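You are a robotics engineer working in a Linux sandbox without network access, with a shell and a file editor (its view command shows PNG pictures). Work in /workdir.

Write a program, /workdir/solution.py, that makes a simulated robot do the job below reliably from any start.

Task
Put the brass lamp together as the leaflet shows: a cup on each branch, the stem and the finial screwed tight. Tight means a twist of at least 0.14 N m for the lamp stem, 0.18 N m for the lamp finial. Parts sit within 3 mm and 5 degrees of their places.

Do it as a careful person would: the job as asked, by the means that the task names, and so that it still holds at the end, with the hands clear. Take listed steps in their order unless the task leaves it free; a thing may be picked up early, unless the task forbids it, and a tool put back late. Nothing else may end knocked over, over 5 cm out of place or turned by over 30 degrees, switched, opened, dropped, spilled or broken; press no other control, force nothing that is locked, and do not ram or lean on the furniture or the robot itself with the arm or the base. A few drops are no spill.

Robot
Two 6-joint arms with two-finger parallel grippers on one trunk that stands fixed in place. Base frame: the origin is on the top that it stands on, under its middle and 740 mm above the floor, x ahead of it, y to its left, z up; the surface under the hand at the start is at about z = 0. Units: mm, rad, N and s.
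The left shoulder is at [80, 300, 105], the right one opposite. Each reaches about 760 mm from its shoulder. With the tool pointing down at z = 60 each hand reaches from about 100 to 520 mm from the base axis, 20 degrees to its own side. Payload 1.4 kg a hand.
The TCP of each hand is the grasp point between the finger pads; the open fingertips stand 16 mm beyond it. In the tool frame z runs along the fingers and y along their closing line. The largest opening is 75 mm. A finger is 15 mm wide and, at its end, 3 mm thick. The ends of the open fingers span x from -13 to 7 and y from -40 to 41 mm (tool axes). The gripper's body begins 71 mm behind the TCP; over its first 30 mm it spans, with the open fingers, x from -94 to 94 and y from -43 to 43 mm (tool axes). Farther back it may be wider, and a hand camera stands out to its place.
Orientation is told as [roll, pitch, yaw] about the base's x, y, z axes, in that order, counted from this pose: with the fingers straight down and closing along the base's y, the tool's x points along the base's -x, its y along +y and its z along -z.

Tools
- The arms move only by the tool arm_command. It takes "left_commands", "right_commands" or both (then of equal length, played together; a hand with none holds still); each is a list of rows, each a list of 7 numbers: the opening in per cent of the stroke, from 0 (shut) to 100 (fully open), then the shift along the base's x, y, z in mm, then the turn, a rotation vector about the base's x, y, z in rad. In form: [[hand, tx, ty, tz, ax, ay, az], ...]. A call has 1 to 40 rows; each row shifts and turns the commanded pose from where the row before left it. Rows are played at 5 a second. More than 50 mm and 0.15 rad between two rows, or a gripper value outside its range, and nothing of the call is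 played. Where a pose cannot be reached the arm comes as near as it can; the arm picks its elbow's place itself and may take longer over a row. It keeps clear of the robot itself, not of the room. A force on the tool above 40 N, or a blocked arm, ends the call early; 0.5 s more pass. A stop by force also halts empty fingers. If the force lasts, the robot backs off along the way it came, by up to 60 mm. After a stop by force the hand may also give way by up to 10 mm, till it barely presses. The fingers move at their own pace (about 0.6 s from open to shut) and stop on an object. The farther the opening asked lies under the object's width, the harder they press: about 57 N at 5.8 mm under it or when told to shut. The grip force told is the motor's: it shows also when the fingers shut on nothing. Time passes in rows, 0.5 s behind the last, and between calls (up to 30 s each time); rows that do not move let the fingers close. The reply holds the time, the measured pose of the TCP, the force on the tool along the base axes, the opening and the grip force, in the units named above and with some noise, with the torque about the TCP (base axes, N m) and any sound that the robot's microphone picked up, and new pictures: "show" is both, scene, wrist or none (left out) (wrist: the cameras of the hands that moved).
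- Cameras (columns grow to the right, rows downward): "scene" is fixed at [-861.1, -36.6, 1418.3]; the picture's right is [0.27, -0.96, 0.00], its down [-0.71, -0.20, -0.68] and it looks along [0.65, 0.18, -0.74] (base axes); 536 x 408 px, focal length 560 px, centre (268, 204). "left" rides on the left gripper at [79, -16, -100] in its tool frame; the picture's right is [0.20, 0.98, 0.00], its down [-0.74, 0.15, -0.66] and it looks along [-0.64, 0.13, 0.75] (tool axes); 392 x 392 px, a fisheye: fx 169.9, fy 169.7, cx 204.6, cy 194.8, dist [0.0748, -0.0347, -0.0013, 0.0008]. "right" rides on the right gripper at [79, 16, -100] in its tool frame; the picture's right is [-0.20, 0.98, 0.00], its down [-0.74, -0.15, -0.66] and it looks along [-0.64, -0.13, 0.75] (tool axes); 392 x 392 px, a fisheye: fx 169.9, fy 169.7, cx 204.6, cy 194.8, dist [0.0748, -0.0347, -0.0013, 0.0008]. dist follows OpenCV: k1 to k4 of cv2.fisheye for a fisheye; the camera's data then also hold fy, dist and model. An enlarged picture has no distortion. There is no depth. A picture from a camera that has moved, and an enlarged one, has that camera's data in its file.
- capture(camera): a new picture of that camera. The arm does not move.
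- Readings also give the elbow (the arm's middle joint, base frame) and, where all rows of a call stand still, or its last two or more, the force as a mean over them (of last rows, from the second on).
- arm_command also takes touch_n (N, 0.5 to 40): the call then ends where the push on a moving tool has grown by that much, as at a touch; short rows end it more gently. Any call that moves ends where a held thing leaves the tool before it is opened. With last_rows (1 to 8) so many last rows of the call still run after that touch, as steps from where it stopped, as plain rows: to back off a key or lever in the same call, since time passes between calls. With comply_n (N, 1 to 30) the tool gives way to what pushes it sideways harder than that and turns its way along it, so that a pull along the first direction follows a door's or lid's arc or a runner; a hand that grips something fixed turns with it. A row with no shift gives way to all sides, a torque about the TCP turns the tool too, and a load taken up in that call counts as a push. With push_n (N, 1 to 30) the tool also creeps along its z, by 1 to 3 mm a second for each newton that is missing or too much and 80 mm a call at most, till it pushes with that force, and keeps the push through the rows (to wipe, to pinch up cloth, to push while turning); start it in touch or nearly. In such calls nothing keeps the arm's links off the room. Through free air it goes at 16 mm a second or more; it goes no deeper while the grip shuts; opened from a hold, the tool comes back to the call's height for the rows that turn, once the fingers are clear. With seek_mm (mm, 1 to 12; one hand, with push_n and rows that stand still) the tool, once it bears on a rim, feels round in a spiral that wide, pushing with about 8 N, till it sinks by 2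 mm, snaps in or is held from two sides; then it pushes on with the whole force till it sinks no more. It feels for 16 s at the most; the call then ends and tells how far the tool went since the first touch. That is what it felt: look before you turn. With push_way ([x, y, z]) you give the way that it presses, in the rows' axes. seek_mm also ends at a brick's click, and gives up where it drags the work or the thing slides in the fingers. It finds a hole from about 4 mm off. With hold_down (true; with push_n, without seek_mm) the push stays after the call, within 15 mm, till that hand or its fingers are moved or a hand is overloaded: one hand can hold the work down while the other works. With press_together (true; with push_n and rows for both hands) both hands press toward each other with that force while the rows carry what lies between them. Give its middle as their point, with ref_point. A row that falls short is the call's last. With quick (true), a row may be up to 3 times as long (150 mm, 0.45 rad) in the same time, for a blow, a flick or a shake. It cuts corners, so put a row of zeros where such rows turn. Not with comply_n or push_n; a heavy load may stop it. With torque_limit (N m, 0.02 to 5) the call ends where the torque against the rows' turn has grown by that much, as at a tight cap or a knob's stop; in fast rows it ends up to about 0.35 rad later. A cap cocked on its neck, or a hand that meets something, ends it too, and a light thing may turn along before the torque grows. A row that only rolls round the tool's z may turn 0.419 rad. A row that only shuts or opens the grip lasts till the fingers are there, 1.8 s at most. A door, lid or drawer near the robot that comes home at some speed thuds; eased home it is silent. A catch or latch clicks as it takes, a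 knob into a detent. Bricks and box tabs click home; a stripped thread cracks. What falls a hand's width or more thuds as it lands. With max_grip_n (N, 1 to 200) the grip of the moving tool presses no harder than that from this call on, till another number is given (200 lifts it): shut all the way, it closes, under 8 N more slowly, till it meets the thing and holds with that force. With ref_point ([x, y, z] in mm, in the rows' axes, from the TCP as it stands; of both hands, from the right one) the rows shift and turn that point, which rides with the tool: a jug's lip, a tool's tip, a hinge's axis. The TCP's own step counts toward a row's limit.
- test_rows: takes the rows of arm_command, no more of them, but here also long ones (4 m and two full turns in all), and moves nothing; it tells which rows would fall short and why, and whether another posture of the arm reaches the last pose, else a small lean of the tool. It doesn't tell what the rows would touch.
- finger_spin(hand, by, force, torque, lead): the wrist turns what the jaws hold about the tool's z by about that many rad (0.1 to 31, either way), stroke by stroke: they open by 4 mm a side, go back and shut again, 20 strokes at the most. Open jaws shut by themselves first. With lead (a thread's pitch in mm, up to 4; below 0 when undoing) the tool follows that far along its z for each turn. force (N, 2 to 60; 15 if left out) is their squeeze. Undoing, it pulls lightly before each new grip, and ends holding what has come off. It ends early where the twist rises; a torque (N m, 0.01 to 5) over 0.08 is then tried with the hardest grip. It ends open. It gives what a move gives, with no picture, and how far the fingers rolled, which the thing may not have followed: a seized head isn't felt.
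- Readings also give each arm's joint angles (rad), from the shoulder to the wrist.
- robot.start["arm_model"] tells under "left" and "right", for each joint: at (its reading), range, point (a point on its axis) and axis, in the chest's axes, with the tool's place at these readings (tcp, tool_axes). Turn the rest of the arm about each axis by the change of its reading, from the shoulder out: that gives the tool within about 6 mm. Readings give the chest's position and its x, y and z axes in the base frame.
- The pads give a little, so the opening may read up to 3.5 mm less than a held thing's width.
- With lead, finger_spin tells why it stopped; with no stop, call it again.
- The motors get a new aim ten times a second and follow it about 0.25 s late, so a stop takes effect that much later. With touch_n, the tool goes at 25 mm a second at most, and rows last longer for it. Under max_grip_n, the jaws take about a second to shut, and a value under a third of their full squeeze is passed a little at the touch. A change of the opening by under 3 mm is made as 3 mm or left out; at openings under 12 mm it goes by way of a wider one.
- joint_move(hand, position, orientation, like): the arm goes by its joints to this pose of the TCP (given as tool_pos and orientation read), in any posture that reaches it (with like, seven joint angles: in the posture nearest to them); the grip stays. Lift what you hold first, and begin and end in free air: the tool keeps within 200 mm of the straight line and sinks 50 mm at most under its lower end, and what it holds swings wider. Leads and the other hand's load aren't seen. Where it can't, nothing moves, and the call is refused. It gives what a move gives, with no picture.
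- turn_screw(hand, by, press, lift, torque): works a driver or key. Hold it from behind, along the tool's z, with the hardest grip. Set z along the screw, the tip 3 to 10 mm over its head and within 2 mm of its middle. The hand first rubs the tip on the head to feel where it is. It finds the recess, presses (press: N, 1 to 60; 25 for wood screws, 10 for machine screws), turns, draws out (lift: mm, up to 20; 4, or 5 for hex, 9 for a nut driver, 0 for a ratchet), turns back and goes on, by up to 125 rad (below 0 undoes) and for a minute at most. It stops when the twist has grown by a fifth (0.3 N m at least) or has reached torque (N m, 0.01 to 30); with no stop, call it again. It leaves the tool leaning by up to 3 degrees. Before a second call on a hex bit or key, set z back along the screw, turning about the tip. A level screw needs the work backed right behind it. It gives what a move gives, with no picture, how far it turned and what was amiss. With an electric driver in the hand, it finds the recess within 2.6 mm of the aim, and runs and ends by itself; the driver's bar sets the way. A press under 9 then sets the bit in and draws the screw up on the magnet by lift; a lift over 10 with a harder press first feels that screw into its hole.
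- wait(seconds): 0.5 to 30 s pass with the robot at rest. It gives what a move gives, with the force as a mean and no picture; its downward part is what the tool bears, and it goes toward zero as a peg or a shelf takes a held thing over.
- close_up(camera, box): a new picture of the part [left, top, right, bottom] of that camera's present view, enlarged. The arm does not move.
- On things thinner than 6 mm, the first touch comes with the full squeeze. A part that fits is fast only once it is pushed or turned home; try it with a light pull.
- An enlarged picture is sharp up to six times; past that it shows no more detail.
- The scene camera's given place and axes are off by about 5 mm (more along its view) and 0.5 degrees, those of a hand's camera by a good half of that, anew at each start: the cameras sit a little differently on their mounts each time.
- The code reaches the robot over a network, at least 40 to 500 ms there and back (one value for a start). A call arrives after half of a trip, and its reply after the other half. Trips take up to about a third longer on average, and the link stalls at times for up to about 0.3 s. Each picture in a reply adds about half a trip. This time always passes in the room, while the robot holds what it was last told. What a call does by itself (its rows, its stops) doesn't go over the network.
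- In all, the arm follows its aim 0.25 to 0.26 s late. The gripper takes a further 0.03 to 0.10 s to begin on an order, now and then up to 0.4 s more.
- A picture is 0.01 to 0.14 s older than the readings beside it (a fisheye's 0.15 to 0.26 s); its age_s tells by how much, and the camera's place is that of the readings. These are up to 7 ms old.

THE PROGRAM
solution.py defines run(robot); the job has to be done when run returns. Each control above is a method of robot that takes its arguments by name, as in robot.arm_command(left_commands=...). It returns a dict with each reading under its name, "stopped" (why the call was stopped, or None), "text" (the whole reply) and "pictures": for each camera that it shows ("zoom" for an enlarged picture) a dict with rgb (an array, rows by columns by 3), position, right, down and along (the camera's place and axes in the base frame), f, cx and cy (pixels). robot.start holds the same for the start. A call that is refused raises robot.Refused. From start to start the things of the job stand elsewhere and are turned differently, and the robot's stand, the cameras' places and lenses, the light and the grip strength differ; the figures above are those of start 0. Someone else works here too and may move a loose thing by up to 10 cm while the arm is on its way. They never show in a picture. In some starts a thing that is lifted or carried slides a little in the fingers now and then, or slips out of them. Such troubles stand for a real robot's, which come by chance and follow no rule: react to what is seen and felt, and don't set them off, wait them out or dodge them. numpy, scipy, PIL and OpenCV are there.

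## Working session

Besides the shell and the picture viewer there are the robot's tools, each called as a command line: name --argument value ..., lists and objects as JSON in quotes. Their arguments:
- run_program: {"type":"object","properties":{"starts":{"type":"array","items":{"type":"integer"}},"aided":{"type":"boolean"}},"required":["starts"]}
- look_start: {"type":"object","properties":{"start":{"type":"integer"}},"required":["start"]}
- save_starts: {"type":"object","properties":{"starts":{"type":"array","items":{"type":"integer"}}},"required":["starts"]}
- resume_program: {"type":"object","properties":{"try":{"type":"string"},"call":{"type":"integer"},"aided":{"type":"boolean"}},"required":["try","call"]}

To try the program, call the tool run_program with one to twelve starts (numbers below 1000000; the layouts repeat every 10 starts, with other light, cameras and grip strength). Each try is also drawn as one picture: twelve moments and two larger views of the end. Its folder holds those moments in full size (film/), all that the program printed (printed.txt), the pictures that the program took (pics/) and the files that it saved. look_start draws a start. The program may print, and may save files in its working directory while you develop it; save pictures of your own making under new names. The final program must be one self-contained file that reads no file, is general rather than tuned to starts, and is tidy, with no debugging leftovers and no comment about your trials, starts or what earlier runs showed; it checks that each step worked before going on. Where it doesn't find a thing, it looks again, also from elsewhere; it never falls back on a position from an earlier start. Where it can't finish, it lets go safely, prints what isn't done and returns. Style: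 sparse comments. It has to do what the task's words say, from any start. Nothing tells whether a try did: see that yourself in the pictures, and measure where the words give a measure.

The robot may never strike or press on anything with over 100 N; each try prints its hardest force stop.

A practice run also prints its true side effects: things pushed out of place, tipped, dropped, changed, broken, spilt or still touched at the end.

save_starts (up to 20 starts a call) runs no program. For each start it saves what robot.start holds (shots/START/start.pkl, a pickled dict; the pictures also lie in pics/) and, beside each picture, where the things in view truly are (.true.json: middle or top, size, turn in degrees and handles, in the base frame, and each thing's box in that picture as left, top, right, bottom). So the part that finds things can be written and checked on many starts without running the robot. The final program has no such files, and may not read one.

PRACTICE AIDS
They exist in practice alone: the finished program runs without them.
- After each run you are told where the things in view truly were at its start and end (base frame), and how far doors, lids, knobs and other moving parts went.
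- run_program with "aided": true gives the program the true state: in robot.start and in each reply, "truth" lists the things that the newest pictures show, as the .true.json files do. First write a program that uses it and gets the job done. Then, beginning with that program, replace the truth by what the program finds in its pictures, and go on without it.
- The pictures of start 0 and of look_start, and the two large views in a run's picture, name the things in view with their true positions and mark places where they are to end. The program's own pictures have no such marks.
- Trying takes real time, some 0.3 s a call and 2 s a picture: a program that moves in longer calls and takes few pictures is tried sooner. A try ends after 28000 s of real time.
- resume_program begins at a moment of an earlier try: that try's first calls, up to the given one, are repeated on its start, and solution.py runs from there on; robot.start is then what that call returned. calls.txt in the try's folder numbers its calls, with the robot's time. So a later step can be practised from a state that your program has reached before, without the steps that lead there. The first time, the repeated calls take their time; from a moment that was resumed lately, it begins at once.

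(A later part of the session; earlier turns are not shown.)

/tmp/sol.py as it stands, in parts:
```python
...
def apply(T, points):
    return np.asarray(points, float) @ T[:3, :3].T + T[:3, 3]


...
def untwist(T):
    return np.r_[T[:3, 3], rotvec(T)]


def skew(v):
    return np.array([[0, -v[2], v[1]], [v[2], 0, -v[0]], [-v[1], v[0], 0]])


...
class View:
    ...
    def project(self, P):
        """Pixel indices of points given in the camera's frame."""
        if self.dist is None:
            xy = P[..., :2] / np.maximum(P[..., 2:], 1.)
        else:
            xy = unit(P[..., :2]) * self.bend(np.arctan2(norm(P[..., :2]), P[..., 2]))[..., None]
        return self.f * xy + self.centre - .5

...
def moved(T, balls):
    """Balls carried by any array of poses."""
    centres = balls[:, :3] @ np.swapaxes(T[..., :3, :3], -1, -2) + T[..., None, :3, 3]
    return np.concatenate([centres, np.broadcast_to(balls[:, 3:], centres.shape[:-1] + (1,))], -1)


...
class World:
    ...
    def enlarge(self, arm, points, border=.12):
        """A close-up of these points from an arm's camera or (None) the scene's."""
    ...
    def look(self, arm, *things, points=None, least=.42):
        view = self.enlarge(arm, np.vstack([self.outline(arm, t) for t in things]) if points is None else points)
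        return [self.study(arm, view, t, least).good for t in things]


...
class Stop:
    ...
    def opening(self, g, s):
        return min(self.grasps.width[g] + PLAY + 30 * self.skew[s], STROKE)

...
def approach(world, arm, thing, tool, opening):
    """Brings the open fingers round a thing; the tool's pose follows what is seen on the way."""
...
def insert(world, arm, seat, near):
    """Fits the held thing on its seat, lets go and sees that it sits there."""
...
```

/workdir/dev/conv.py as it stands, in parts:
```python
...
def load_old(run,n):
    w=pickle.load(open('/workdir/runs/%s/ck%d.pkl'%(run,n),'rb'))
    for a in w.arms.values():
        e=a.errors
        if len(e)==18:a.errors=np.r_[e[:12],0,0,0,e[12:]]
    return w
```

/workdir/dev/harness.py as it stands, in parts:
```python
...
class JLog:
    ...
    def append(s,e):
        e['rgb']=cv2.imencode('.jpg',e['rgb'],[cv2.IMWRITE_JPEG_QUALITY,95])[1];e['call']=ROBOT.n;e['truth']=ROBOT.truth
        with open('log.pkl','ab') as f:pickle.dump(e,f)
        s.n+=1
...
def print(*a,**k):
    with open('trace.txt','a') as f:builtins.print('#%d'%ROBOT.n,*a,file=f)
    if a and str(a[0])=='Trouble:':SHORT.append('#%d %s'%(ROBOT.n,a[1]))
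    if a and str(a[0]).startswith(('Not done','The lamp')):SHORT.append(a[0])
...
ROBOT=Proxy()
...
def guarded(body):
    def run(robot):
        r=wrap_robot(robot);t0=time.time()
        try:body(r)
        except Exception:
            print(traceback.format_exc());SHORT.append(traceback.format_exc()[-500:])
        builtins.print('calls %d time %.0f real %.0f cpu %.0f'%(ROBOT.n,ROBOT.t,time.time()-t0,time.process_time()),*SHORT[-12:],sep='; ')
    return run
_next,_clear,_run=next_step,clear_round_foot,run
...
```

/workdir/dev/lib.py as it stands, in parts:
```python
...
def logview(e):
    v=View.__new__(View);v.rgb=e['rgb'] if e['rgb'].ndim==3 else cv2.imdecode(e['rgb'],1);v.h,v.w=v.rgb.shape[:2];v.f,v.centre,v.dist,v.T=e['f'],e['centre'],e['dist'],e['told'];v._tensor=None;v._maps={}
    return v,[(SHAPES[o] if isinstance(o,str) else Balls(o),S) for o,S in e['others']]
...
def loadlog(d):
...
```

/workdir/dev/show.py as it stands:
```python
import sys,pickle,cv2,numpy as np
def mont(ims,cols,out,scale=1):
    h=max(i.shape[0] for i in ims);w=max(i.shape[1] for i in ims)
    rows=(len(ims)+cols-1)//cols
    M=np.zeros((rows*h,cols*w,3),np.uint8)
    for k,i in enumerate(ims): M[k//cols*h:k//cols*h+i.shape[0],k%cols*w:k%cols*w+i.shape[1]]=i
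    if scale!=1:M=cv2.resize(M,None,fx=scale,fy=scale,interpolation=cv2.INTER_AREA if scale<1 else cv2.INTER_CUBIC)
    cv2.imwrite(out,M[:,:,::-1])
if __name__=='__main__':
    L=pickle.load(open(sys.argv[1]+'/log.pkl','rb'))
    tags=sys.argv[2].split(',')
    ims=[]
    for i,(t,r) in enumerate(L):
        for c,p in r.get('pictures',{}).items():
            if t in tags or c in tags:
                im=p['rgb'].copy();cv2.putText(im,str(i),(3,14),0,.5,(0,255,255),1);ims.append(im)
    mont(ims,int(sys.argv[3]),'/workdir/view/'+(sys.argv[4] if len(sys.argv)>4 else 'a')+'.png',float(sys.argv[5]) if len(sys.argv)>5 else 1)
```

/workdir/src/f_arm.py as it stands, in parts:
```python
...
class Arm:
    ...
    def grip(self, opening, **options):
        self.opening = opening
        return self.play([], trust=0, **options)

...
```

```bash
cd /workdir/runs/022_start43; ls | head -50; grep -v " sees .*[^D] \[" trace.txt | cut -c1-220 | head -150
```

```text
calls.txt
ck106.pkl
ck111.pkl
ck145.pkl
ck166.pkl
ck198.pkl
ck212.pkl
ck241.pkl
ck244.pkl
ck260.pkl
ck263.pkl
ck268.pkl
ck279.pkl
ck291.pkl
ck311.pkl
ck324.pkl
ck328.pkl
ck342.pkl
ck346.pkl
ck360.pkl
ck365.pkl
ck379.pkl
ck383.pkl
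ck396.pkl
ck57.pkl
ck58.pkl
ck91.pkl
film
film.png
log.pkl
pics
printed.txt
solution.py
trace.txt
#3 leaflet [548.    9.  -45.6] 0.42330377374376565
#6  [0] identify 779.0 388.0 15.0 branch0 0.97(q0.71 s0.85)
#8  [2] identify 440.0 515.0 17.0 branch0 1.01(q0.76 s0.82)
#11  [4] identify 741.0 241.0 19.0 branch0 0.98(q0.71 s0.89) branch2p 0.52(q0.52 s0.75) branch2 0.44(q0.37 s0.75)
#13  [6] identify
#14  [7] identify 431.0 201.0 64.0 foot0 1.04(q0.71 s1.08) foot0 1.02(q0.71 s1.03) foot0 0.74(q0.48 s1.02)
#15  [9] identify 336.0 129.0 11.0 stem1 1.02(q0.73 s0.98)
#16  [11] identify 227.0 88.0 28.0 cup0 1.08(q0.75 s1.12) cup2 0.54(q0.38 s1.04) cup2 0.52(q0.36 s1.04)
#17  [13] identify 417.0 -1.0 25.0 cup0 1.09(q0.77 s1.09) cup2 0.54(q0.39 s1.04) cup2 0.54(q0.39 s1.04)
#18  [15] identify 602.0 273.0 -1.0 branch1 0.86(q0.68 s0.86)
#19  [17] identify 333.0 260.0 19.0 branch0 0.96(q0.71 s0.82)
#20  [19] identify 576.0 112.0 19.0 finial1 0.96(q0.65 s1.02) finial1 0.87(q0.65 s0.75) finial1p 0.78(q0.65 s0.75)
#22  [21] identify 20.0 120.0 28.0 cup0 1.00(q0.69 s1.02) cup2 0.50(q0.38 s0.88) cup2p 0.47(q0.43 s0.91)
#23  [23] identify 118.0 75.0 26.0 cup0 1.03(q0.71 s1.09) cup2 0.52(q0.36 s1.03) cup2 0.51(q0.35 s1.03)
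#24  [25] identify 175.0 130.0 25.0 cup0 1.07(q0.74 s1.11) cup2 0.54(q0.38 s1.03) cup2 0.51(q0.36 s1.03)
#27  [27] identify 256.0 -179.0 8.0 bowl0 0.97(q0.70 s0.90) bowl1 0.87(q0.73 s0.90)
#28  [29] identify 270.0 -469.0 11.0 spacer0 0.64(q0.38 s0.90) spacer0 0.64(q0.37 s0.90) spacer0p 0.55(q0.39 s0.90)
#29  [31] identify 319.0 -495.0 17.0 spacer1 0.90(q0.80 s0.68) spacer1 0.84(q0.76 s0.68) spacer1 0.84(q0.74 s0.75)
#31  [33] identify 130.0 -125.0 -3.0 dish0 1.06(q0.73 s1.11) dish1 0.90(q0.73 s1.10)
#32  [35] identify 270.0 -469.0 11.0 spacer0 0.66(q0.39 s0.87) spacer0 0.65(q0.38 s0.87) spacer1 0.59(q0.43 s0.86)
#53 calibrated left 10 [-0.16 -0.39  0.35  2.75  0.74 -0.74  0.    0.11  0.06  0.28  0.35  0.  ] [10.67 -2.91 -1.68] [-0.01 -0.58 -0.26  0.07 -0.44 -0.16]
#56  [47] identify 580.0 370.0 12.0 rack0 0.27(q0.14 s0.42) rack0 0.22(q0.13 s0.45) rack0 0.21(q0.12 s0.33)
#57 --- checkpoint 57 t=63 cpu=17
#57 truth: foot [-2. -3. -1.] t1.04 branch [-2. -4.  0.] t1.01 cup [-2. -2. -0.] t1.03 branch [-3. -5.  0.] t0.97 cup [-3. -4. -0.] t1.09 branch [-3. -4.  0.] t0.98 cup [-2. -3. -0.] t1.00 branch [-2. -3.  0.] t0.96 cup 
#58 --- checkpoint 58 t=63 cpu=48
#58 truth: branch [-3. -5.  0.] t0.97 branch [-3. -4.  0.] t0.98 branch [-2. -5. -2.] t0.86 MISS spacer[386. 370.  11.]
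#58 scores [[2.0, 4.0, -0.0, -30.0, -30.0], [21.0, 29.0, 29.0, 21.0, 15.0], [6.0, 4.0, -30.0, -30.0, 4.0], [-30.0, -30.0, 0.0, -30.0, -30.0], [28.0, 29.0, 29.0, 29.0, 15.0]]
#58 carry left branch [433. 514.  21.] to [408. 193.  87.] True 28.9 5.6
#67 gripped branch 5.6 5.2 56.9
#69 in hand [ 0.29 -0.11 -0.08 -0.28  0.01 -0.17] 5.2 [-0.2  0.2 -2. ]
#84 lined up [ 0.38 21.86  0.  ]
#85 lowered 16 0 [ 0.56 12.88  0.01] [ 2.54 -0.89  0.3 ] [ 0.05 -0.01  0.  ]
#86 lowered 0 0 [ 0.77 -0.36  0.01] [ 2.94 -0.99  6.69] [ 0.    0.08 -0.02]
#89 placed branch True [ 0.18 -0.48  0.02]
#91 --- checkpoint 91 t=136 cpu=55
#91 truth: branch [-0. -6.  0.] t0.97 cup [-1. -5. -0.] t1.09 branch [-1. -5.  0.] t0.98 branch [ 0. -5. -2.] t0.86 MISS spacer[386. 370.  11.]
#91 scores [[2.0, 4.0, -30.0, -30.0], [6.0, 4.0, -30.0, 4.0], [-30.0, -30.0, -30.0, -30.0], [27.0, 29.0, 25.0, 15.0]]
#91 carry left branch [332. 263.  21.] to [440. 174.  87.] True 24.9 5.6
#100 gripped branch 5.6 5.2 56.7
#102 in hand [ 0.36  0.22  0.57  0.3   0.06 -0.25] 5.2 [ 0.8 -0.3 -1.4]
#103    stopped: stopped in row 7 (left hand): the held thing left the tool; the commanded pose is now the measured one
#103 Trouble: stopped in row 7 (left hand): the held thing left the tool; the commanded pose is now the measured one
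#106 --- checkpoint 106 t=163 cpu=62
#106 truth: branch [-0. -5.  0.] t0.97 MISS branch[479. 405.   7.] branch [ 0. -5. -2.] t0.86 MISS spacer[386. 370.  11.]
#108  [70] identify 596.0 369.0 9.0 rack0 0.77(q0.57 s0.67) rack0 0.71(q0.56 s0.54) rack0 0.28(q0.20 s0.58)
#109  [72] identify 384.0 365.0 17.0 spacer0 0.97(q0.65 s1.08) spacer1 0.64(q0.44 s1.04) spacer1 0.63(q0.44 s1.04)
#110  [74] identify 482.0 402.0 6.0 branch1 0.90(q0.71 s0.88)
#111 --- checkpoint 111 t=163 cpu=64
#111 truth: branch [ 0. -5.  0.] t0.97 branch [ 1. -5. -2.] t0.86
#111 scores [[2.0, 4.0, -30.0, -30.0], [6.0, 4.0, -30.0, 4.0], [-30.0, -30.0, -30.0, -30.0], [-30.0, -30.0, 7.0, -30.0]]
#111 carry left branch [481. 401.   7.] to [440. 174.  87.] True 7.2 7.1
#120 gripped branch 7.1 5.9 56.6
#122 in hand [-0.28 -0.83  0.3   0.11  0.18 -0.18] 5.9 [-0.2  0.  -1.4]
#138 lined up [ 0.83 21.95  0.  ]
#139 lowered 16 0 [ 0.78 14.76  0.  ] [-0.15 -0.07  0.61] [-0.03  0.01  0.  ]
#140 lowered 0 0 [0.15 0.25 0.  ] [ 0.84 -0.68  0.67] [0.06 0.03 0.04]
#143 placed branch True [0.21 0.23 0.03]
#145 --- checkpoint 145 t=206 cpu=71
#145 truth: branch [-1. -5.  0.] t0.97 branch [-1. -5. -2.] t0.86
#145 scores [[2.0, 3.0, -30.0], [6.0, 4.0, 4.0], [-30.0, -30.0, -30.0]]
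#145 carry left branch [738. 246.  21.] to [382. 483.   1.] False 5.0 7.1
#154 gripped branch 7.1 6.0 56.6
#156 in hand [-0.7   1.91 -0.81 -0.04 -0.11 -0.59] 6.0 [ 1.7 -0.4 -1.4]
#166 --- checkpoint 166 t=237 cpu=75
#166 truth: branch [-3. -5. -0.] t1.01 branch [-1. -5.  0.] t0.97 cup [-2. -5. -0.] t1.09 cup [-3. -4. -0.] t1.00 branch [-2. -5.  0.] t0.90 branch [-1. -5. -2.] t0.86 cup [-3. -4. -0.] t1.08 dish [-3. -5. -0.] t1.06 spa
#166 scores [[2.0, 3.0, -30.0], [27.0, 28.0, 28.0], [-30.0, -30.0, -30.0]]
#166 carry left branch [360. 520.  21.] to [465. 197.  87.] True 27.7 5.6
#176 gripped branch 5.6 5.3 57.0
#178 in hand [ 0.21 -0.08 -0.17  0.12  0.15 -0.21] 5.3 [ 0.5 -0.9 -1.6]
#191 lined up [ 0.34 22.14  0.  ]
#192 lowered 16 0 [ 1.04 14.35  0.  ] [ 3.22 -1.11  0.77] [ 0.06  0.05 -0.01]
#193 lowered 0 0 [ 1.14 -0.5   0.  ] [ 1.28 -0.55  1.48] [0.06 0.06 0.06]
#196 placed branch True [ 0.36 -0.05  0.02]
#198 --- checkpoint 198 t=273 cpu=79
#198 truth: foot [-1. -6. -0.] t1.04 branch [-2. -5. -0.] t1.01 cup [-3. -5. -0.] t1.03 branch [-1. -7.  0.] t0.97 cup [-2. -6. -0.] t1.09 branch [-1. -5. -0.] t0.98 cup [-3. -5. -0.] t1.00 branch [-2. -6.  0.] t0.90 cup
#198 scores [[2.0, 3.0], [-30.0, -30.0]]
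#198 carry left branch [771. 387.  21.] to [477. 478.   1.] False 2.7 7.1
#208 gripped branch 7.1 20.4 56.5
#210 Trouble: missed the branch
#212 --- checkpoint 212 t=294 cpu=83
#212 truth: foot [-1. -5. -0.] t1.04 branch [-2. -5. -0.] t1.01 cup [-3. -4. -0.] t1.03 branch [ 1. -6. -0.] t0.97 cup [-2. -6. -0.] t1.09 branch [-1. -5. -0.] t0.98 cup [-3. -5. -0.] t1.00 branch [-2. -6.  0.] t0.90 cup
#212 scores [[-1.0, -1.0], [-30.0, -30.0]]
#212 carry left branch [772. 388.  21.] to [463. 500.   1.] False -0.6 7.1
#222 gripped branch 7.1 6.0 56.0
#227 in hand [ 0. -0.  0.  0.  0.  0.] 6.0 [-0.8 -0.1 -2.2]
#241 --- checkpoint 241 t=324 cpu=88
#241 truth: foot [-1. -5. -0.] t1.04 branch [-2. -5. -0.] t1.01 cup [-3. -5. -0.] t1.03 MISS branch[421. 498.  21.] cup [-2. -6. -0.] t1.09 branch [-1. -5. -0.] t0.98 cup [-3. -5. -0.] t1.00 branch [-2. -6.  0.] t0.90 cu
#243  [138] identify 422.0 494.0 20.0 branch0 1.01(q0.76 s0.84)
#244 --- checkpoint 244 t=324 cpu=89
#244 truth: foot [-1. -5. -0.] t1.04 branch [-2. -5. -0.] t1.01 cup [-2. -5. -0.] t1.03 cup [-2. -6. -0.] t1.09 branch [-1. -5. -0.] t0.98 cup [-3. -5. -0.] t1.00 branch [-2. -6.  0.] t0.90 cup [-2. -5. -0.] t1.07 branch
#244 scores [[-30.0, -30.0], [22.0, 29.0]]
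#244 carry left branch [422. 494.  21.] to [416. 225.  87.] True 28.9 5.6
#254 gripped branch 5.6 5.2 56.6
#256 in hand [ 0.83  0.08  1.07 -0.03 -0.2   0.07] 5.2 [ 0.4  0.4 -1.1]
#257    stopped: stopped in row 6 (left hand): the held thing left the tool; the commanded pose is now the measured one
#257 Trouble: stopped in row 6 (left hand): the held thing left the tool; the commanded pose is now the measured one
#260 --- checkpoint 260 t=345 cpu=91
#260 truth: foot [-1. -5. -0.] t1.04 branch [-2. -5. -0.] t1.01 cup [-2. -5. -0.] t1.03 MISS branch[460. 422.   7.] cup [-2. -6. -0.] t1.09 branch [-1. -5. -0.] t0.98 cup [-3. -5. -0.] t1.00 branch [-2. -6.  0.] t0.90 cu
#262  [144] identify 460.0 417.0 6.0 branch1 0.80(q0.76 s0.40) spacer1 0.14(q0.28 s0.26) spacer1p 0.08(q0.32 s0.26)
#263 --- checkpoint 263 t=345 cpu=92
#263 truth: foot [-1. -5. -0.] t1.04 branch [-2. -5. -0.] t1.01 cup [-2. -4. -0.] t1.03 branch [-0. -5.  0.] t0.80 cup [-2. -6. -0.] t1.09 branch [-1. -5. -0.] t0.98 cup [-3. -5. -0.] t1.00 branch [-2. -6.  0.] t0.90 cup
#263 scores [[-30, -30], [-30, -30]]
#263 carry left branch [595. 274.   7.] to [316. 557.   3.] False 7.0 7.4
#266 Trouble: the branch has moved
#268 --- checkpoint 268 t=358 cpu=99
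#268 truth: foot [-1. -5. -0.] t1.04 branch [-2. -5. -0.] t1.01 cup [-2. -5. -0.] t1.03 branch [-0. -5.  0.] t0.80 cup [-1. -6. -0.] t1.09 branch [-1. -5. -0.] t0.98 cup [-2. -5. -0.] t1.00 branch [-1. -6.  0.] t0.90 cup
#268 scores [[-30, -30], [-30, -30]]
#268 carry left branch [595. 267.   7.] to [343. 496.   3.] False 2.7 7.4
#275 gripped branch 7.4 18.1 57.3
#277 Trouble: missed the branch
#279 --- checkpoint 279 t=380 cpu=106
#279 truth: foot [-1. -5. -0.] t1.04 branch [-2. -5. -0.] t1.01 cup [-2. -5. -0.] t1.03 branch [-0. -5.  0.] t0.80 cup [-1. -6. -0.] t1.09 cup [-2. -5. -0.] t1.00 branch [-1. -6.  0.] t0.90 cup [-2. -5. -0.] t1.07 branch
#279 scores [[-30, -30], [-30, -30]]
#279 carry left branch [594. 270.   7.] to [330. 577.   3.] False 6.0 7.4
#287 gripped branch 7.4 0.8 56.8
#289 Trouble: missed the branch
#291 --- checkpoint 291 t=402 cpu=112
#291 truth: foot [-1. -5. -0.] t1.04 branch [-2. -5. -0.] t1.01 branch [-0. -5.  0.] t0.80 cup [-1. -6. -0.] t1.09 cup [-2. -5. -0.] t1.00 branch [-1. -6.  0.] t0.90 cup [-1. -5. -0.] t1.07 branch [-3. -8. -2.] t0.86 cup
#291 scores [[-30, -30], [-30, -30]]
#291 carry left branch [596. 269.   6.] to [263. 450.   3.] False -1.4 7.4
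#299 gripped branch 7.4 6.4 57.0
#301 in hand [  1.66  -2.83  -1.79 -12.03  -2.96   0.1 ] 6.4 [-0.5 -0.2 -1.7]
#311 --- checkpoint 311 t=437 cpu=120
#311 truth: foot [-1. -5. -0.] t1.04 branch [-2. -5. -0.] t1.01 cup [-2. -4. -0.] t1.03 cup [-2. -6. -0.] t1.09 cup [-3. -5. -0.] t1.00 branch [-2. -5.  0.] t0.90 cup [-2. -5. -0.] t1.07 cup [-3. -5. -0.] t1.08 dish [-2.
#311 scores [[-30, -30], [-30, -30]]
#311 carry left branch [459. 417.   7.] to [257. 342.   1.] False 1.2 7.1
#320 gripped branch 7.1 0.0 38.7
#322 Trouble: missed the branch
#324 --- checkpoint 324 t=459 cpu=126
#324 truth: foot [-1. -5. -0.] t1.04 branch [-2. -5. -0.] t1.01 cup [-2. -5. -0.] t1.03 branch [-11. -15.   0.] t0.80 cup [-2. -6. -0.] t1.09 cup [-3. -5. -0.] t1.00 branch [-2. -5.  0.] t0.90 cup [-2. -5. -0.] t1.07 cup
#324 scores [[-30, -30], [-30, -30]]
#324 carry left branch [459. 417.   7.] to [263. 320.   1.] False -2.1 7.1
#326 Trouble: the branch has moved
#328 --- checkpoint 328 t=471 cpu=133
#328 truth: branch [-2. -5. -0.] t1.01 cup [-2. -4. -0.] t1.03 branch [-1. -6.  0.] t0.80 cup [-2. -6. -0.] t1.09 cup [-3. -5. -0.] t1.00 branch [-2. -5.  0.] t0.90 cup [-2. -5. -0.] t1.07 cup [-3. -5. -0.] t1.08 dish [-
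#328 scores [[-30, -30], [-30, -30]]
#328 carry left branch [469. 426.   7.] to [263. 320.   1.] False -2.1 7.1
#338 gripped branch 7.1 0.0 43.7
#340 Trouble: missed the branch
#342 --- checkpoint 342 t=492 cpu=139
#342 truth: branch [-2. -4. -0.] t1.01 branch [ -7. -10.   0.] t0.80 cup [-2. -6. -0.] t1.09 cup [-3. -5. -0.] t1.00 branch [-2. -5.  0.] t0.90 cup [-2. -5. -0.] t1.07 cup [-3. -4. -0.] t1.08 dish [-2. -6. -0.] t1.06 spa
#342 scores [[-30, -30], [-30, -30]]
#342 carry left branch [470. 426.   7.] to [257. 342.   1.] False -4.2 7.1
#344 Trouble: the branch has moved
#346 --- checkpoint 346 t=503 cpu=145
#346 truth: branch [-1. -5.  0.] t0.80 cup [-2. -5. -0.] t1.09 cup [-3. -5. -0.] t1.00 branch [-2. -5.  0.] t0.90 cup [-2. -5. -0.] t1.07 cup [-3. -4. -0.] t1.08 dish [-2. -6. -0.] t1.06 spacer [-1. -5.  0.] t0.97 bowl [
#346 scores [[-30, -30], [-30, -30]]
#346 carry left branch [476. 431.   7.] to [257. 342.   1.] False 1.4 7.1
#356 gripped branch 7.1 0.0 44.3
#358 Trouble: missed the branch
```

```bash
cd /workdir/dev; cat lib.py sl.py conv.py sub.py
```

```text
import glob as _g
for _f in sorted(_g.glob('/workdir/src/[a-z]_*.py')):
    exec(compile(open(_f).read(),_f,'exec'))
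np.set_printoptions(precision=2,suppress=True,linewidth=200)
def draw(view,items,s=2,others=(),crop=False):
    im=cv2.resize(view.rgb,None,fx=s,fy=s,interpolation=cv2.INTER_CUBIC);U=[]
    for shape,T,*col in items:
        p,m,c,_=visible_edges(view,shape,T,others)
        if not len(p):continue
        u=(view.project(apply(T,p))+.5)*s-.5;U.append(u)
        for (x,y),k in zip(u,c): cv2.circle(im,(int(x*16),int(y*16)),14,col[0] if col else (0,255,255) if k else (0,90,255),-1,cv2.LINE_AA,4)
    if crop and U:
        U=np.vstack(U);a=np.maximum(U.min(0).astype(int)-15,0);b=U.max(0).astype(int)+15;im=im[a[1]:b[1],a[0]:b[0]].copy()
    return im
NAMES={'foot':'lamp foot','branch':'lamp branch','cup':'oil cup','dish':'drip dish','spacer':'ball spacer','bowl':'oil bowl','stem':'lamp stem','finial':'lamp finial'}
def true_poses(n,t):
    y=t['yaw']*DEG;tl=t['tilt']*DEG;c=np.array(t['centre']);sh=SHAPES[n]
    if n in('stem','finial'): Rs=[rz(y+k*np.pi/2)@ry(tl) for k in range(4)]
    elif n=='branch' and t['tilt']>60: Rs=[rz(y+a)@rx(s*np.pi/2) for s in(1,-1) for a in (0,np.pi)]
    elif n=='branch': Rs=[rz(y)@ry(tl)]
    elif n=='foot': Rs=[rz(y+k*12*DEG) for k in range(6)]
    else: Rs=[rz(y)]
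    return [pose(R,c-R@sh.middle) for R in Rs]
import time,pickle
LOG=[];VERB=[1]
def trace(what,*a):
    if what=='study':
        w,arm,view,thing,prior,f=a
        d=untwist(inv(prior)@f.T)
        if VERB[0] or not f.good or f.surprise>4:print(' [%d] %s sees %s q%.2f n%d s%.1f'%(len(LOG),arm.side if arm else 'scene',thing.kind,f.quality,f.count,f.surprise),'' if f.good else 'BAD',d[:3].round(1),(d[3:]/DEG).round(1))
        cam=(arm or w).camera
        LOG.append(dict(rgb=view.rgb,f=view.f,centre=view.centre,dist=view.dist,kind=thing.kind,prior=prior,T=f.T,q=f.quality,cam=cam.T,told=view.T,info=f.info,side=arm.side if arm else 'scene',
            others=[(next(k for k,s in SHAPES.items() if s is o) if isinstance(o,Shape) else o.balls,S) for o,S in w.blockers(cam,thing)]))
    elif what=='identify':
        w,arm,view,fits=a
        if VERB[0] or not fits or fits[0][0]<.75:print(' [%d] identify'%len(LOG),*(apply((arm or w).camera.T@fits[0][1].T,SHAPES[fits[0][3]].middle).round() if fits else []),*['%s%d%s %.2f(q%.2f s%.2f)'%(f[3],f[4],'p'*f[6],f[0],f[1].quality,f[2]) for f in fits[:3]])
        f=fits[0] if fits else None
        LOG.append(dict(rgb=view.rgb,f=view.f,centre=view.centre,dist=view.dist,kind=f and f[3],T=f and f[1].T,q=f[0] if f else 0,cam=(arm or w).camera.T,told=view.T,side=arm.side if arm else 'scene',others=[]))
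    else: print(what,*a)
def logview(e):
    v=View.__new__(View);v.rgb=e['rgb'] if e['rgb'].ndim==3 else cv2.imdecode(e['rgb'],1);v.h,v.w=v.rgb.shape[:2];v.f,v.centre,v.dist,v.T=e['f'],e['centre'],e['dist'],e['told'];v._tensor=None;v._maps={}
    return v,[(SHAPES[o] if isinstance(o,str) else Balls(o),S) for o,S in e['others']]
def savelog():pickle.dump(LOG,open('log.pkl','wb'))
def truth_pose(kind,t):
    T=true_poses(kind,t)
    if kind=='finial':return T[3]
    return T[0]
def aided_world(robot,truth=None):
    w=World(robot);K={v:k for k,v in NAMES.items()}
    for t in truth or robot.start['truth']:
        if t['name'] in K:
            k=K[t['name']];w.things.append(Thing(w.belief,k,truth_pose(k,t),spread((3,3,.3),(.3,.3,3 if k in('foot','branch') else .1)) if k not in('stem','finial') else spread(2,2)))
    find_leaflet(w);find_table(w)
    return w

class Proxy:
    def __init__(s):s.r=None;s.n=0
    def __reduce__(s):return 'ROBOT'
    def __getattr__(s,k):
        v=getattr(s.r,k)
        if k in('start','Refused'):return v
        def f(**kw):
            r=v(**kw);s.n+=1;return r
        return f
ROBOT=Proxy()
def wrap_robot(r,n=0):ROBOT.r=r;ROBOT.n=n;return ROBOT
def checkpoint(o):
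    pickle.dump(o,open('ck%d.pkl'%ROBOT.n,'wb'));print('checkpoint',ROBOT.n)
def restore(r,run,n):
    wrap_robot(r,n);return pickle.load(open('/workdir/runs/%s/ck%d.pkl'%(run,n),'rb'))
VERB[0]=0
def loadlog(d):
    L=[]
    with open(d+'/log.pkl','rb') as f:
        while 1:
            try:e=pickle.load(f)
            except EOFError:break
            if isinstance(e,list):return e
            L.append(e)
    return L
from lib import *
import sys
from show import mont
L=loadlog(sys.argv[1]);ims=[]
idx=[]
for a in sys.argv[2].split(','):
    if ':' in a:b,c=a.split(':');idx+=range(len(L))[int(b or 0):int(c or len(L))]
    else:idx.append(int(a))
s=float(sys.argv[4]) if len(sys.argv)>4 else 1
for i in idx:
    e=L[i];v,o=logview(e)
    im=draw(v,[(SHAPES[e['kind']],e['T'])] if e['kind'] and len(sys.argv)<6 else [],s=s,others=o);cv2.putText(im,'%d %s %.2f'%(i,e['kind'],e['q']),(3,14),0,.5,(0,255,255),1);ims.append(im)
mont(ims,int(sys.argv[3]),'/workdir/view/a.png')
from harness import *
from builtins import print
def load_old(run,n):
    w=pickle.load(open('/workdir/runs/%s/ck%d.pkl'%(run,n),'rb'))
    for a in w.arms.values():
        e=a.errors
        if len(e)==18:a.errors=np.r_[e[:12],0,0,0,e[12:]]
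    return w
def sub(p,a,b,n=1):
    p='/workdir/src/'+p+'.py' if '/' not in p else p
    s=open(p).read();assert a in s,(p,a);open(p,'w').write(s.replace(a,b) if n==0 else s.replace(a,b,n))
```

```bash
cd /workdir/runs/022_start43; awk '{n=substr($1,2)+0} n>=198 && n<=210 || n>=263 && n<=340' trace.txt | grep -v truth: | cut -c1-160 | head -120
```

```text
#198 --- checkpoint 198 t=273 cpu=79
#198 scores [[2.0, 3.0], [-30.0, -30.0]]
#198 carry left branch [771. 387.  21.] to [477. 478.   1.] False 2.7 7.1
#200  [119] left sees branch q0.77 n343 s1.8  [ 0.7 -1.9 -0.3] [-0.1  0.   0.1]
#202  [120] left sees branch q0.77 n348 s1.6  [-0.8  0.  -0.5] [-0.   0.  -0.1]
#204  [121] left sees branch q0.75 n350 s2.1  [-0.6  0.1 -1. ] [ 0.1 -0.  -0. ]
#208 gripped branch 7.1 20.4 56.5
#210 Trouble: missed the branch
#263 --- checkpoint 263 t=345 cpu=92
#263 scores [[-30, -30], [-30, -30]]
#263 carry left branch [595. 274.   7.] to [316. 557.   3.] False 7.0 7.4
#265  [146] left sees branch q0.35 n350 s3.4 BAD [ 1.6 -1.1  0.5] [-0.3  0.3 -0.5]
#266  [147] left sees branch q0.67 n349 s8.7  [ 1.7 -3.2  0.7] [-3.7  0.3  0.7]
#266  [148] left sees branch q0.72 n341 s7.5  [ 1.5 -3.4  0.7] [-4.4  0.4  0.7]
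#266 Trouble: the branch has moved
#268 --- checkpoint 268 t=358 cpu=99
#268 scores [[-30, -30], [-30, -30]]
#268 carry left branch [595. 267.   7.] to [343. 496.   3.] False 2.7 7.4
#270  [149] left sees branch q0.55 n293 s4.8  [-0.3 -1.1 -8.1] [-1.  -0.5  0.2]
#270  [150] left sees branch q0.65 n291 s6.0  [-0.2 -2.3 -8.4] [-2.1  0.   0.3]
#272  [151] left sees branch q0.66 n290 s4.8  [-0.7 -1.8 -1. ] [-0.8 -0.   0.2]
#272  [152] left sees branch q0.69 n291 s3.5  [-0.6 -2.1 -1.2] [-1.1 -0.   0.2]
#275 gripped branch 7.4 18.1 57.3
#277 Trouble: missed the branch
#279 --- checkpoint 279 t=380 cpu=106
#279 scores [[-30, -30], [-30, -30]]
#279 carry left branch [594. 270.   7.] to [330. 577.   3.] False 6.0 7.4
#281  [153] left sees branch q0.71 n349 s6.2  [-0.7 -1.3 -4.4] [-1.6 -1.3  0.4]
#281  [154] left sees branch q0.73 n349 s5.3  [-0.7 -1.5 -4.4] [-2.1 -1.3  0.3]
#283  [155] left sees branch q0.71 n336 s5.9  [-0.1 -0.8 -1.7] [-0.5 -0.   0. ]
#283  [156] left sees branch q0.72 n335 s1.9  [-0.1 -0.8 -1.8] [-0.7 -0.1  0.1]
#287 gripped branch 7.4 0.8 56.8
#289 Trouble: missed the branch
#291 --- checkpoint 291 t=402 cpu=112
#291 scores [[-30, -30], [-30, -30]]
#291 carry left branch [596. 269.   6.] to [263. 450.   3.] False -1.4 7.4
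#293  [157] left sees branch q0.72 n281 s3.3  [-3.7 -2.8 -0.7] [-0.1  0.8  0.2]
#295  [158] left sees branch q0.69 n232 s4.6  [ 1.  -1.1  0.3] [-0.1 -0.1 -0.1]
#295  [159] left sees branch q0.73 n233 s1.7  [ 0.8 -0.9  2.2] [-0.2  0.1 -0.1]
#299 gripped branch 7.4 6.4 57.0
#301  [160] left sees branch q0.73 n270 s2.8  [ 1.7 -2.9 -1.9] [-12.   -3.    0.1]
#301 in hand [  1.66  -2.83  -1.79 -12.03  -2.96   0.1 ] 6.4 [-0.5 -0.2 -1.7]
#303  [161] left sees branch q0.76 n271 s0.9  [-0.1  0.3  0.1] [ 0.2  0.4 -0.2]
#306  [162] left sees branch q0.77 n271 s0.8  [-0.1  0.1  0.1] [ 0.   0.1 -0.1]
#310  [163] left sees branch q0.77 n309 s1.6  [ 1.9 -0.4  1.3] [0.1 0.4 0. ]
#311 --- checkpoint 311 t=437 cpu=120
#311 scores [[-30, -30], [-30, -30]]
#311 carry left branch [459. 417.   7.] to [257. 342.   1.] False 1.2 7.1
#313  [164] left sees branch q0.71 n327 s1.6  [-1.   0.7  0.7] [ 0.2  0.2 -0.1]
#315  [165] left sees branch q0.74 n314 s4.1  [ 1.9  0.2 -1. ] [-0.  -0.1 -0.1]
#315  [166] left sees branch q0.74 n312 s1.5  [ 2.   0.2 -1.2] [-0.  -0.3 -0.1]
#317  [167] left sees branch q0.69 n251 s0.9  [0.4 0.2 0.3] [ 0.1 -0.1  0. ]
#320 gripped branch 7.1 0.0 38.7
#322 Trouble: missed the branch
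#324 --- checkpoint 324 t=459 cpu=126
#324 scores [[-30, -30], [-30, -30]]
#324 carry left branch [459. 417.   7.] to [263. 320.   1.] False -2.1 7.1
#326  [168] left sees branch q0.72 n321 s4.8  [-3.9  0.  -8.8] [-0.6  7.8 -0.1]
#326  [169] left sees branch q0.73 n321 s4.7  [-3.9  0.  -8.8] [-0.6  7.7 -0.1]
#326 Trouble: the branch has moved
#328 --- checkpoint 328 t=471 cpu=133
#328 scores [[-30, -30], [-30, -30]]
#328 carry left branch [469. 426.   7.] to [263. 320.   1.] False -2.1 7.1
#330  [170] left sees branch q0.70 n325 s1.6  [-0.4  0.9 -1. ] [ 0.2 -0.1 -0. ]
#332  [171] left sees branch q0.72 n309 s2.4  [-1.5  0.3  0.2] [0.1 0.1 0.1]
#334  [172] left sees branch q0.73 n303 s1.0  [ 0.3  0.1 -0.3] [0. 0. 0.]
#338 gripped branch 7.1 0.0 43.7
#340 Trouble: missed the branch
```

```bash
cd /workdir/dev; export OMP_NUM_THREADS=1; python sl.py ../runs/022_start43 15,119,121,147,150,152,156,164,167,170,171,172 4 1
```

```text
(no output)
```

View /workdir/view/a.png

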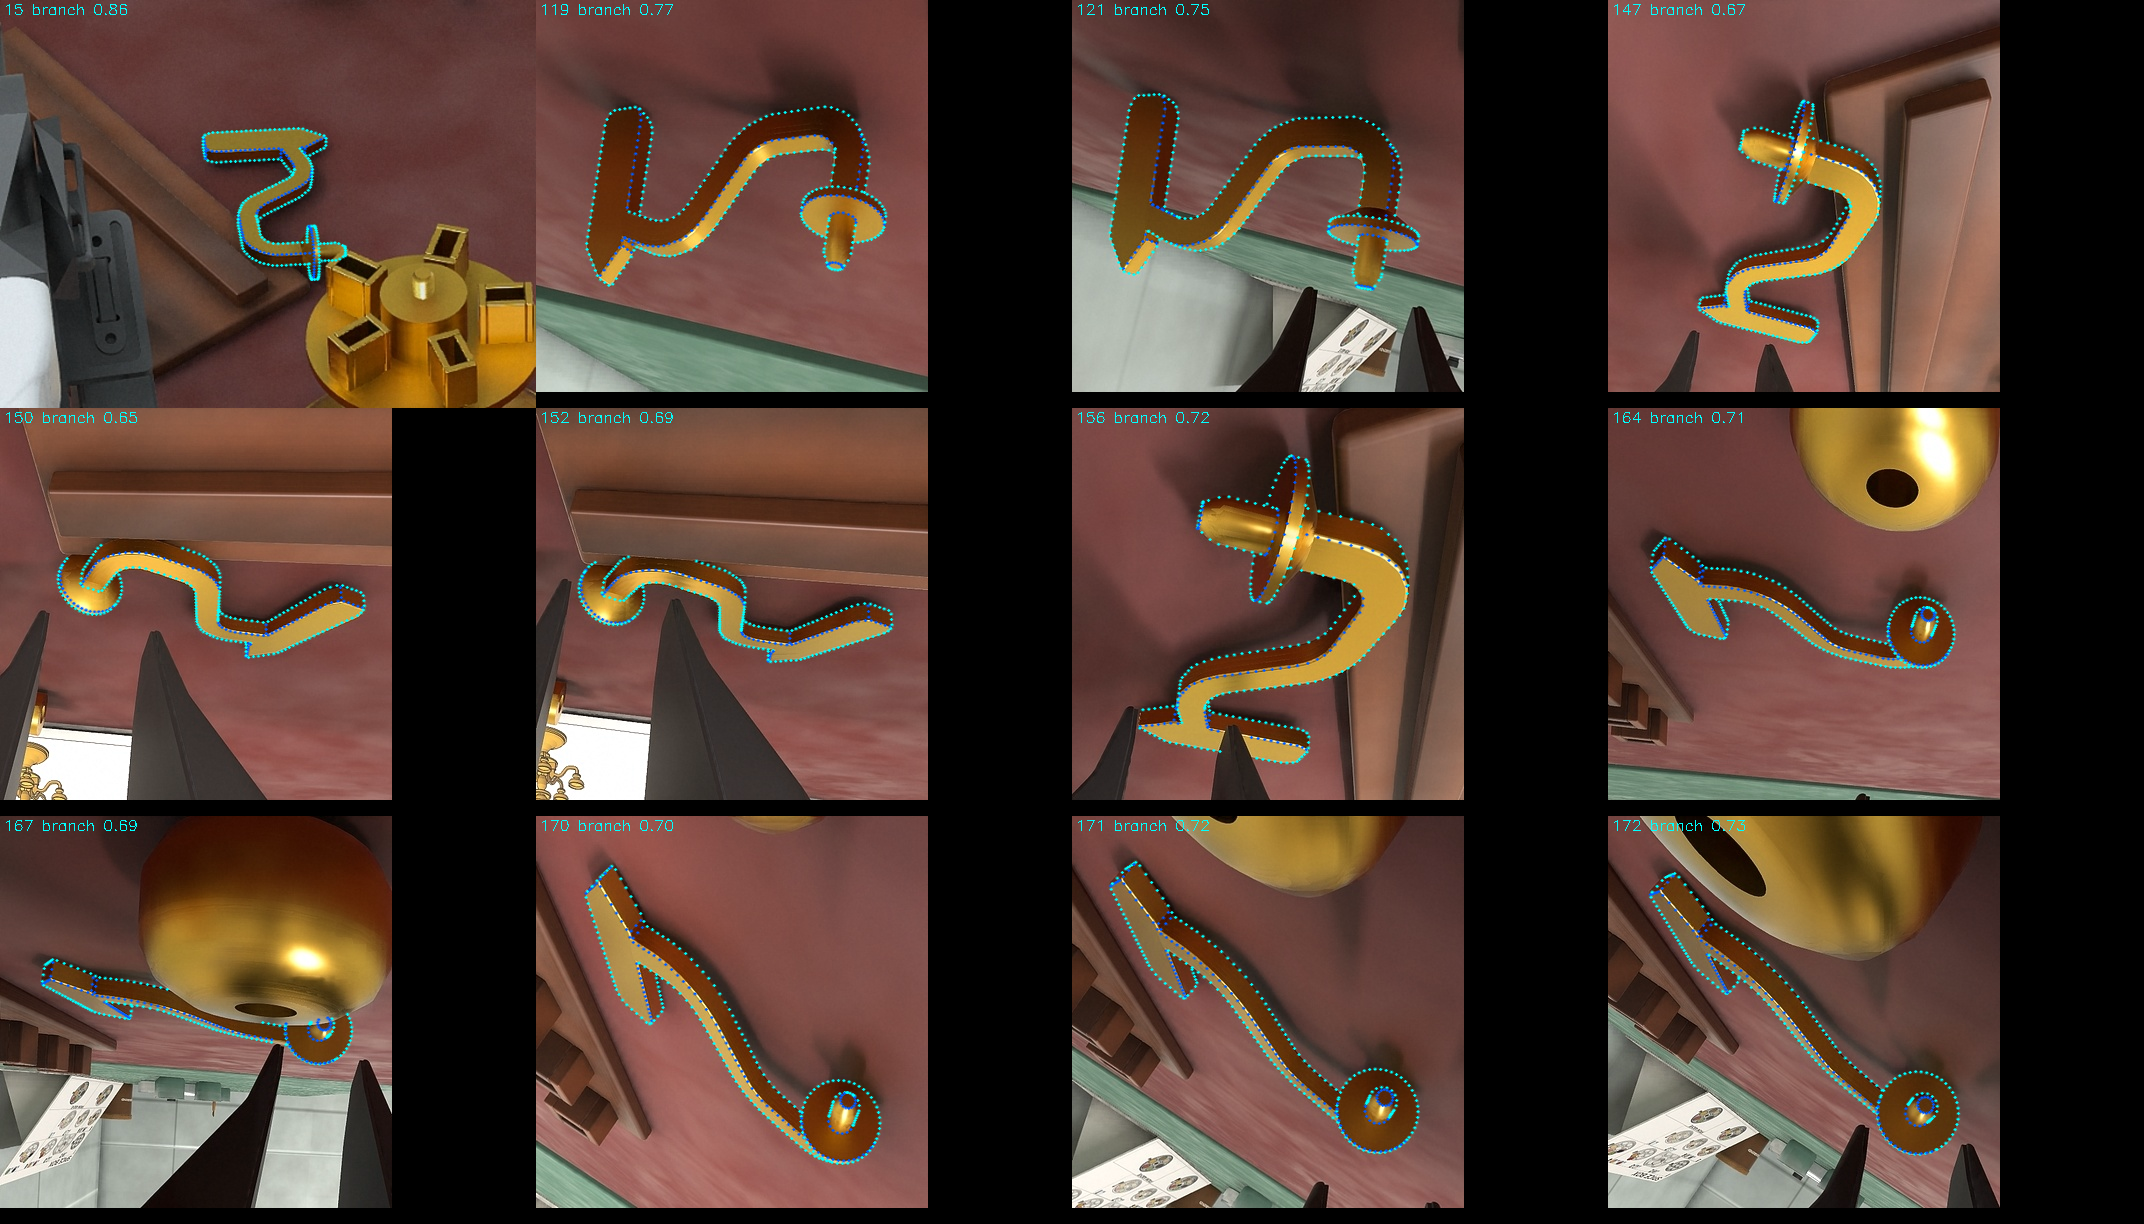

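```bash
cd /workdir/dev; export OMP_NUM_THREADS=1; cat > t.py <<'E'
from conv import *
from show import mont
L=loadlog('../runs/022_start43')
ims=[]
for ck,i in ((198,121),(268,152),(279,156),(311,167)):
    w=load_old('022_start43',ck);arm=w.arms['left']
    e=L[i];v,o=logview(e)
    C=arm.camera.local
    print(untwist(inv(arm.mount)@C)/[1,1,1,DEG,DEG,DEG],np.sqrt(np.diag(w.belief.P[arm.camera.index,arm.camera.index]))/[1,1,1,DEG,DEG,DEG])
    im=cv2.resize(v.rgb,None,fx=2,fy=2,interpolation=cv2.INTER_CUBIC)
    balls=[b for b,S in e['others'] if not isinstance(b,str)][0]
    S=[S for b,S in e['others'] if not isinstance(b,str)][0]
    b=moved(S,balls)
    for x in b:
        if x[3]<5:
            u=v.project(x[:3])*2;cv2.circle(im,tuple(u.round().astype(int)),int(2*v.f*(x[3]-.7)/x[2]),(0,255,0),1)
    ims.append(im)
mont(ims,2,'/workdir/view/a.png')
E
python t.py; sed -n '199,212p;312,324p' ../runs/022_start43/calls.txt | cut -c1-250
```

```text
[-0.04 -0.65  4.19 -0.22  0.29 -0.16] [0.55 0.31 0.26 0.05 0.18 0.2 ]
[ 0.03 -0.6   4.18 -0.2   0.28 -0.18] [0.54 0.3  0.24 0.05 0.17 0.19]
[ 0.   -0.65  4.06 -0.25  0.29 -0.17] [0.54 0.3  0.24 0.05 0.17 0.19]
[ 0.11 -0.65  4.   -0.24  0.27 -0.19] [0.53 0.29 0.24 0.05 0.17 0.19]
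199 281.3 s arm_command
200 281.3 s close_up
201 283.4 s arm_command
202 283.4 s close_up
203 284.9 s arm_command
204 285.0 s close_up
205 286.4 s arm_command
206 287.2 s arm_command
207 288.0 s arm_command
208 289.6 s arm_command
209 290.9 s arm_command
210 292.3 s arm_command
211 294.4 s wait
212 294.4 s capture
312 446.5 s arm_command
313 446.6 s close_up
314 448.7 s arm_command
315 448.7 s close_up
316 450.2 s arm_command
317 450.3 s close_up
318 451.5 s arm_command
319 452.3 s arm_command
320 453.8 s arm_command
321 455.4 s arm_command
322 456.8 s arm_command
323 458.9 s wait
324 458.9 s capture
```

View /workdir/view/a.png

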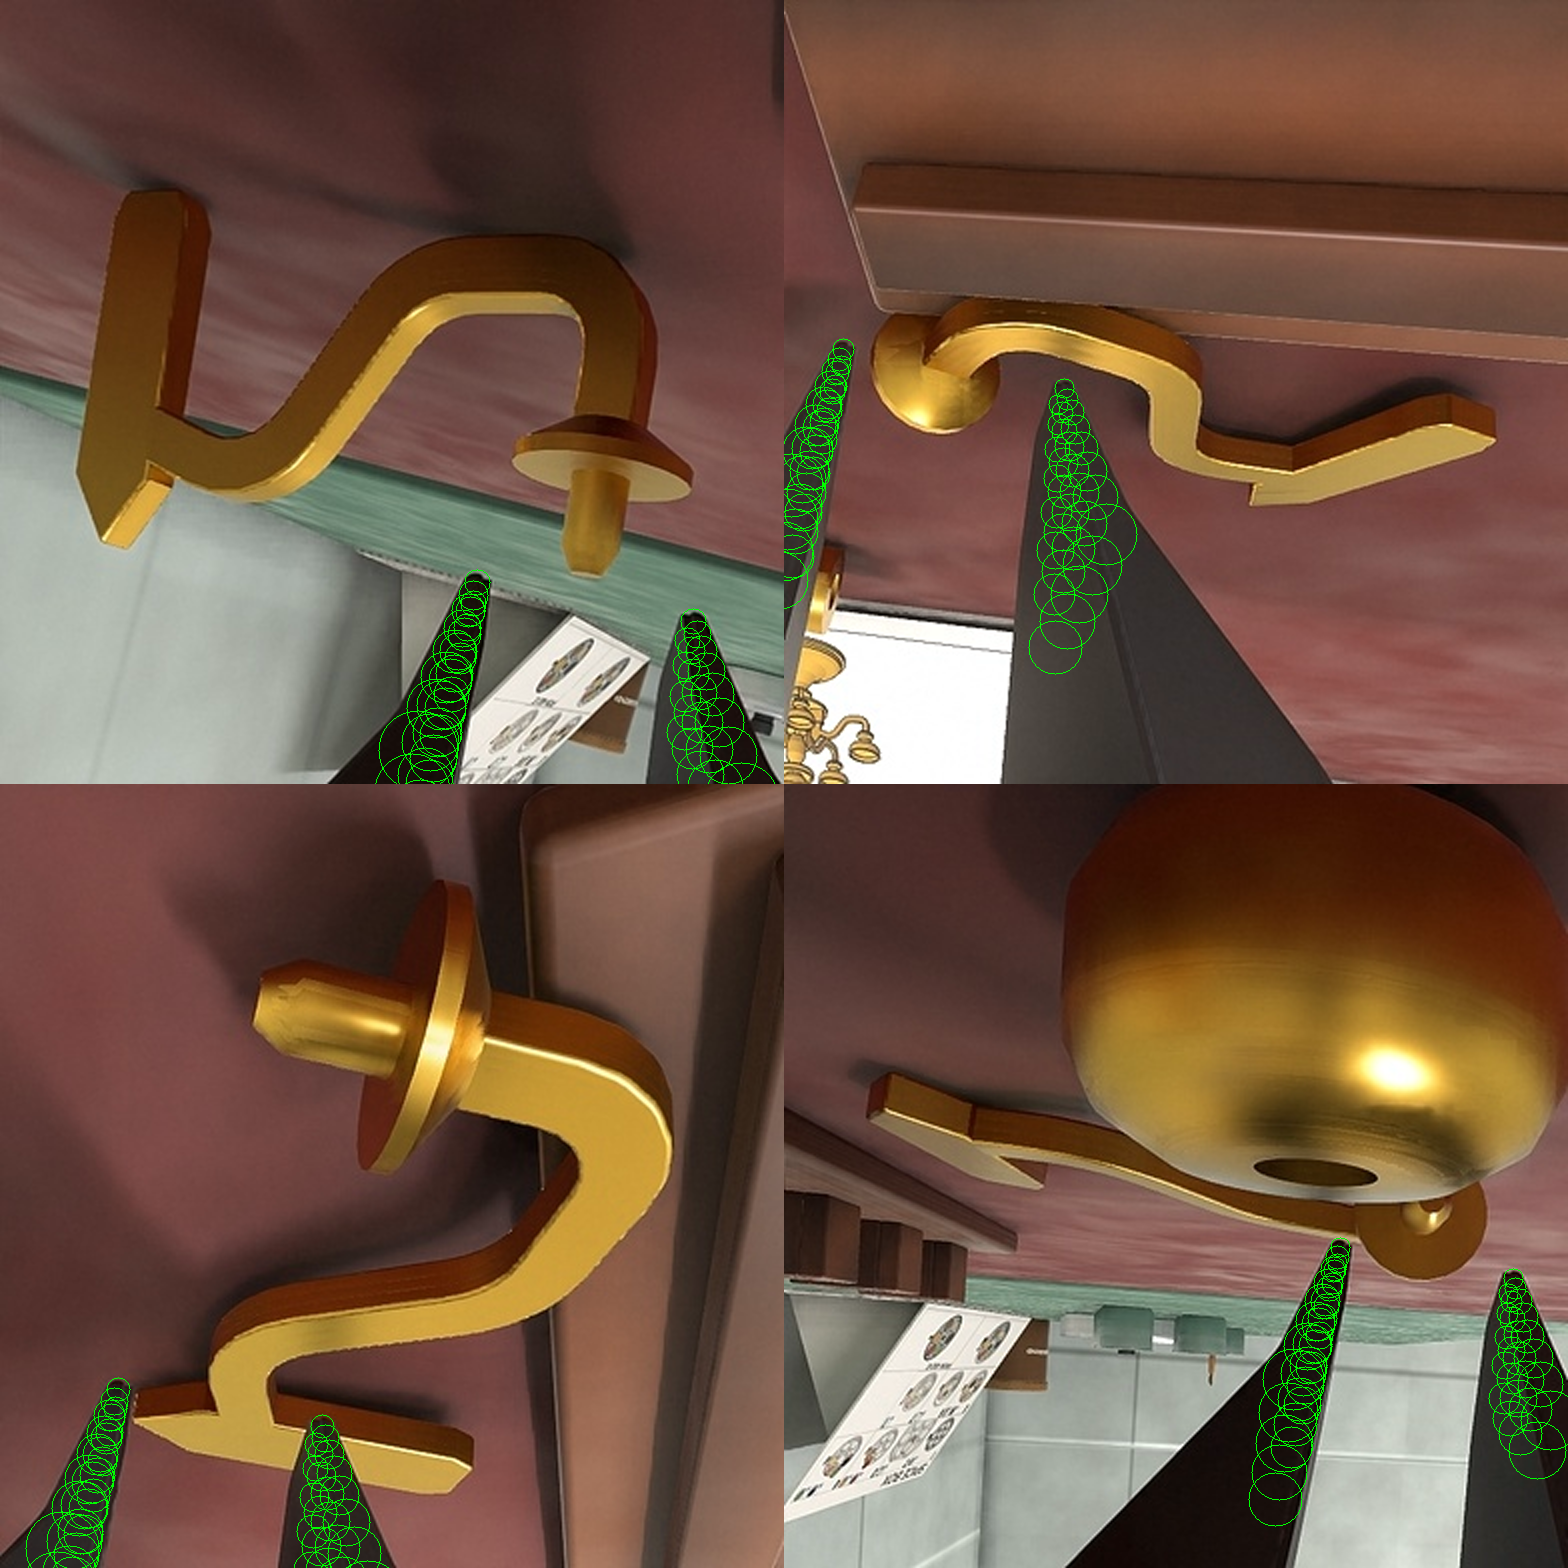

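```bash
cd /workdir; cat > solution.py <<'E'
import sys;sys.path.insert(0,'/workdir/dev')
import harness as H
from harness import *
def body(robot):
    ROBOT.n=311;w=pickle.load(open('/workdir/runs/022_start43/ck311.pkl','rb'))
    arm=w.arms['left']
    def pick(world,leg,thing):
        stop,g=leg.first,leg.g
        G=stop.grasps.G[g];print('G',G,'skew',stop.skew[leg.i]/DEG,'tool',stop.tools[g,leg.i])
        approach(world,arm,thing,stop.tools[g,leg.i],stop.opening(g,leg.i))
        ims=[]
        def shot():
            P=apply(arm.T,[[0,y,z] for y in(-16,16) for z in(0,25)])
            ims.append(world.enlarge(arm,P).rgb);ims.append(world.enlarge(None,P).rgb)
        shot();print('rel',inv(arm.T)@thing.T@[76.3,0,43.5,1],arm.force)
        world.look(arm,thing);print('rel',inv(arm.T)@thing.T@[76.3,0,43.5,1])
        for o in (14,10,7,4,0):
            arm.grip(o,rest=3);print(o,arm.width,arm.squeeze,arm.force);shot()
        from show import mont
        mont([i for i in ims[::2]],3,'/workdir/view/a.png');mont(ims[1::2],3,'/workdir/view/b.png')
        raise SystemError
    H.pick=pick
    H._next(w)
run=guarded(body)
E
```

```text
(no output)
```

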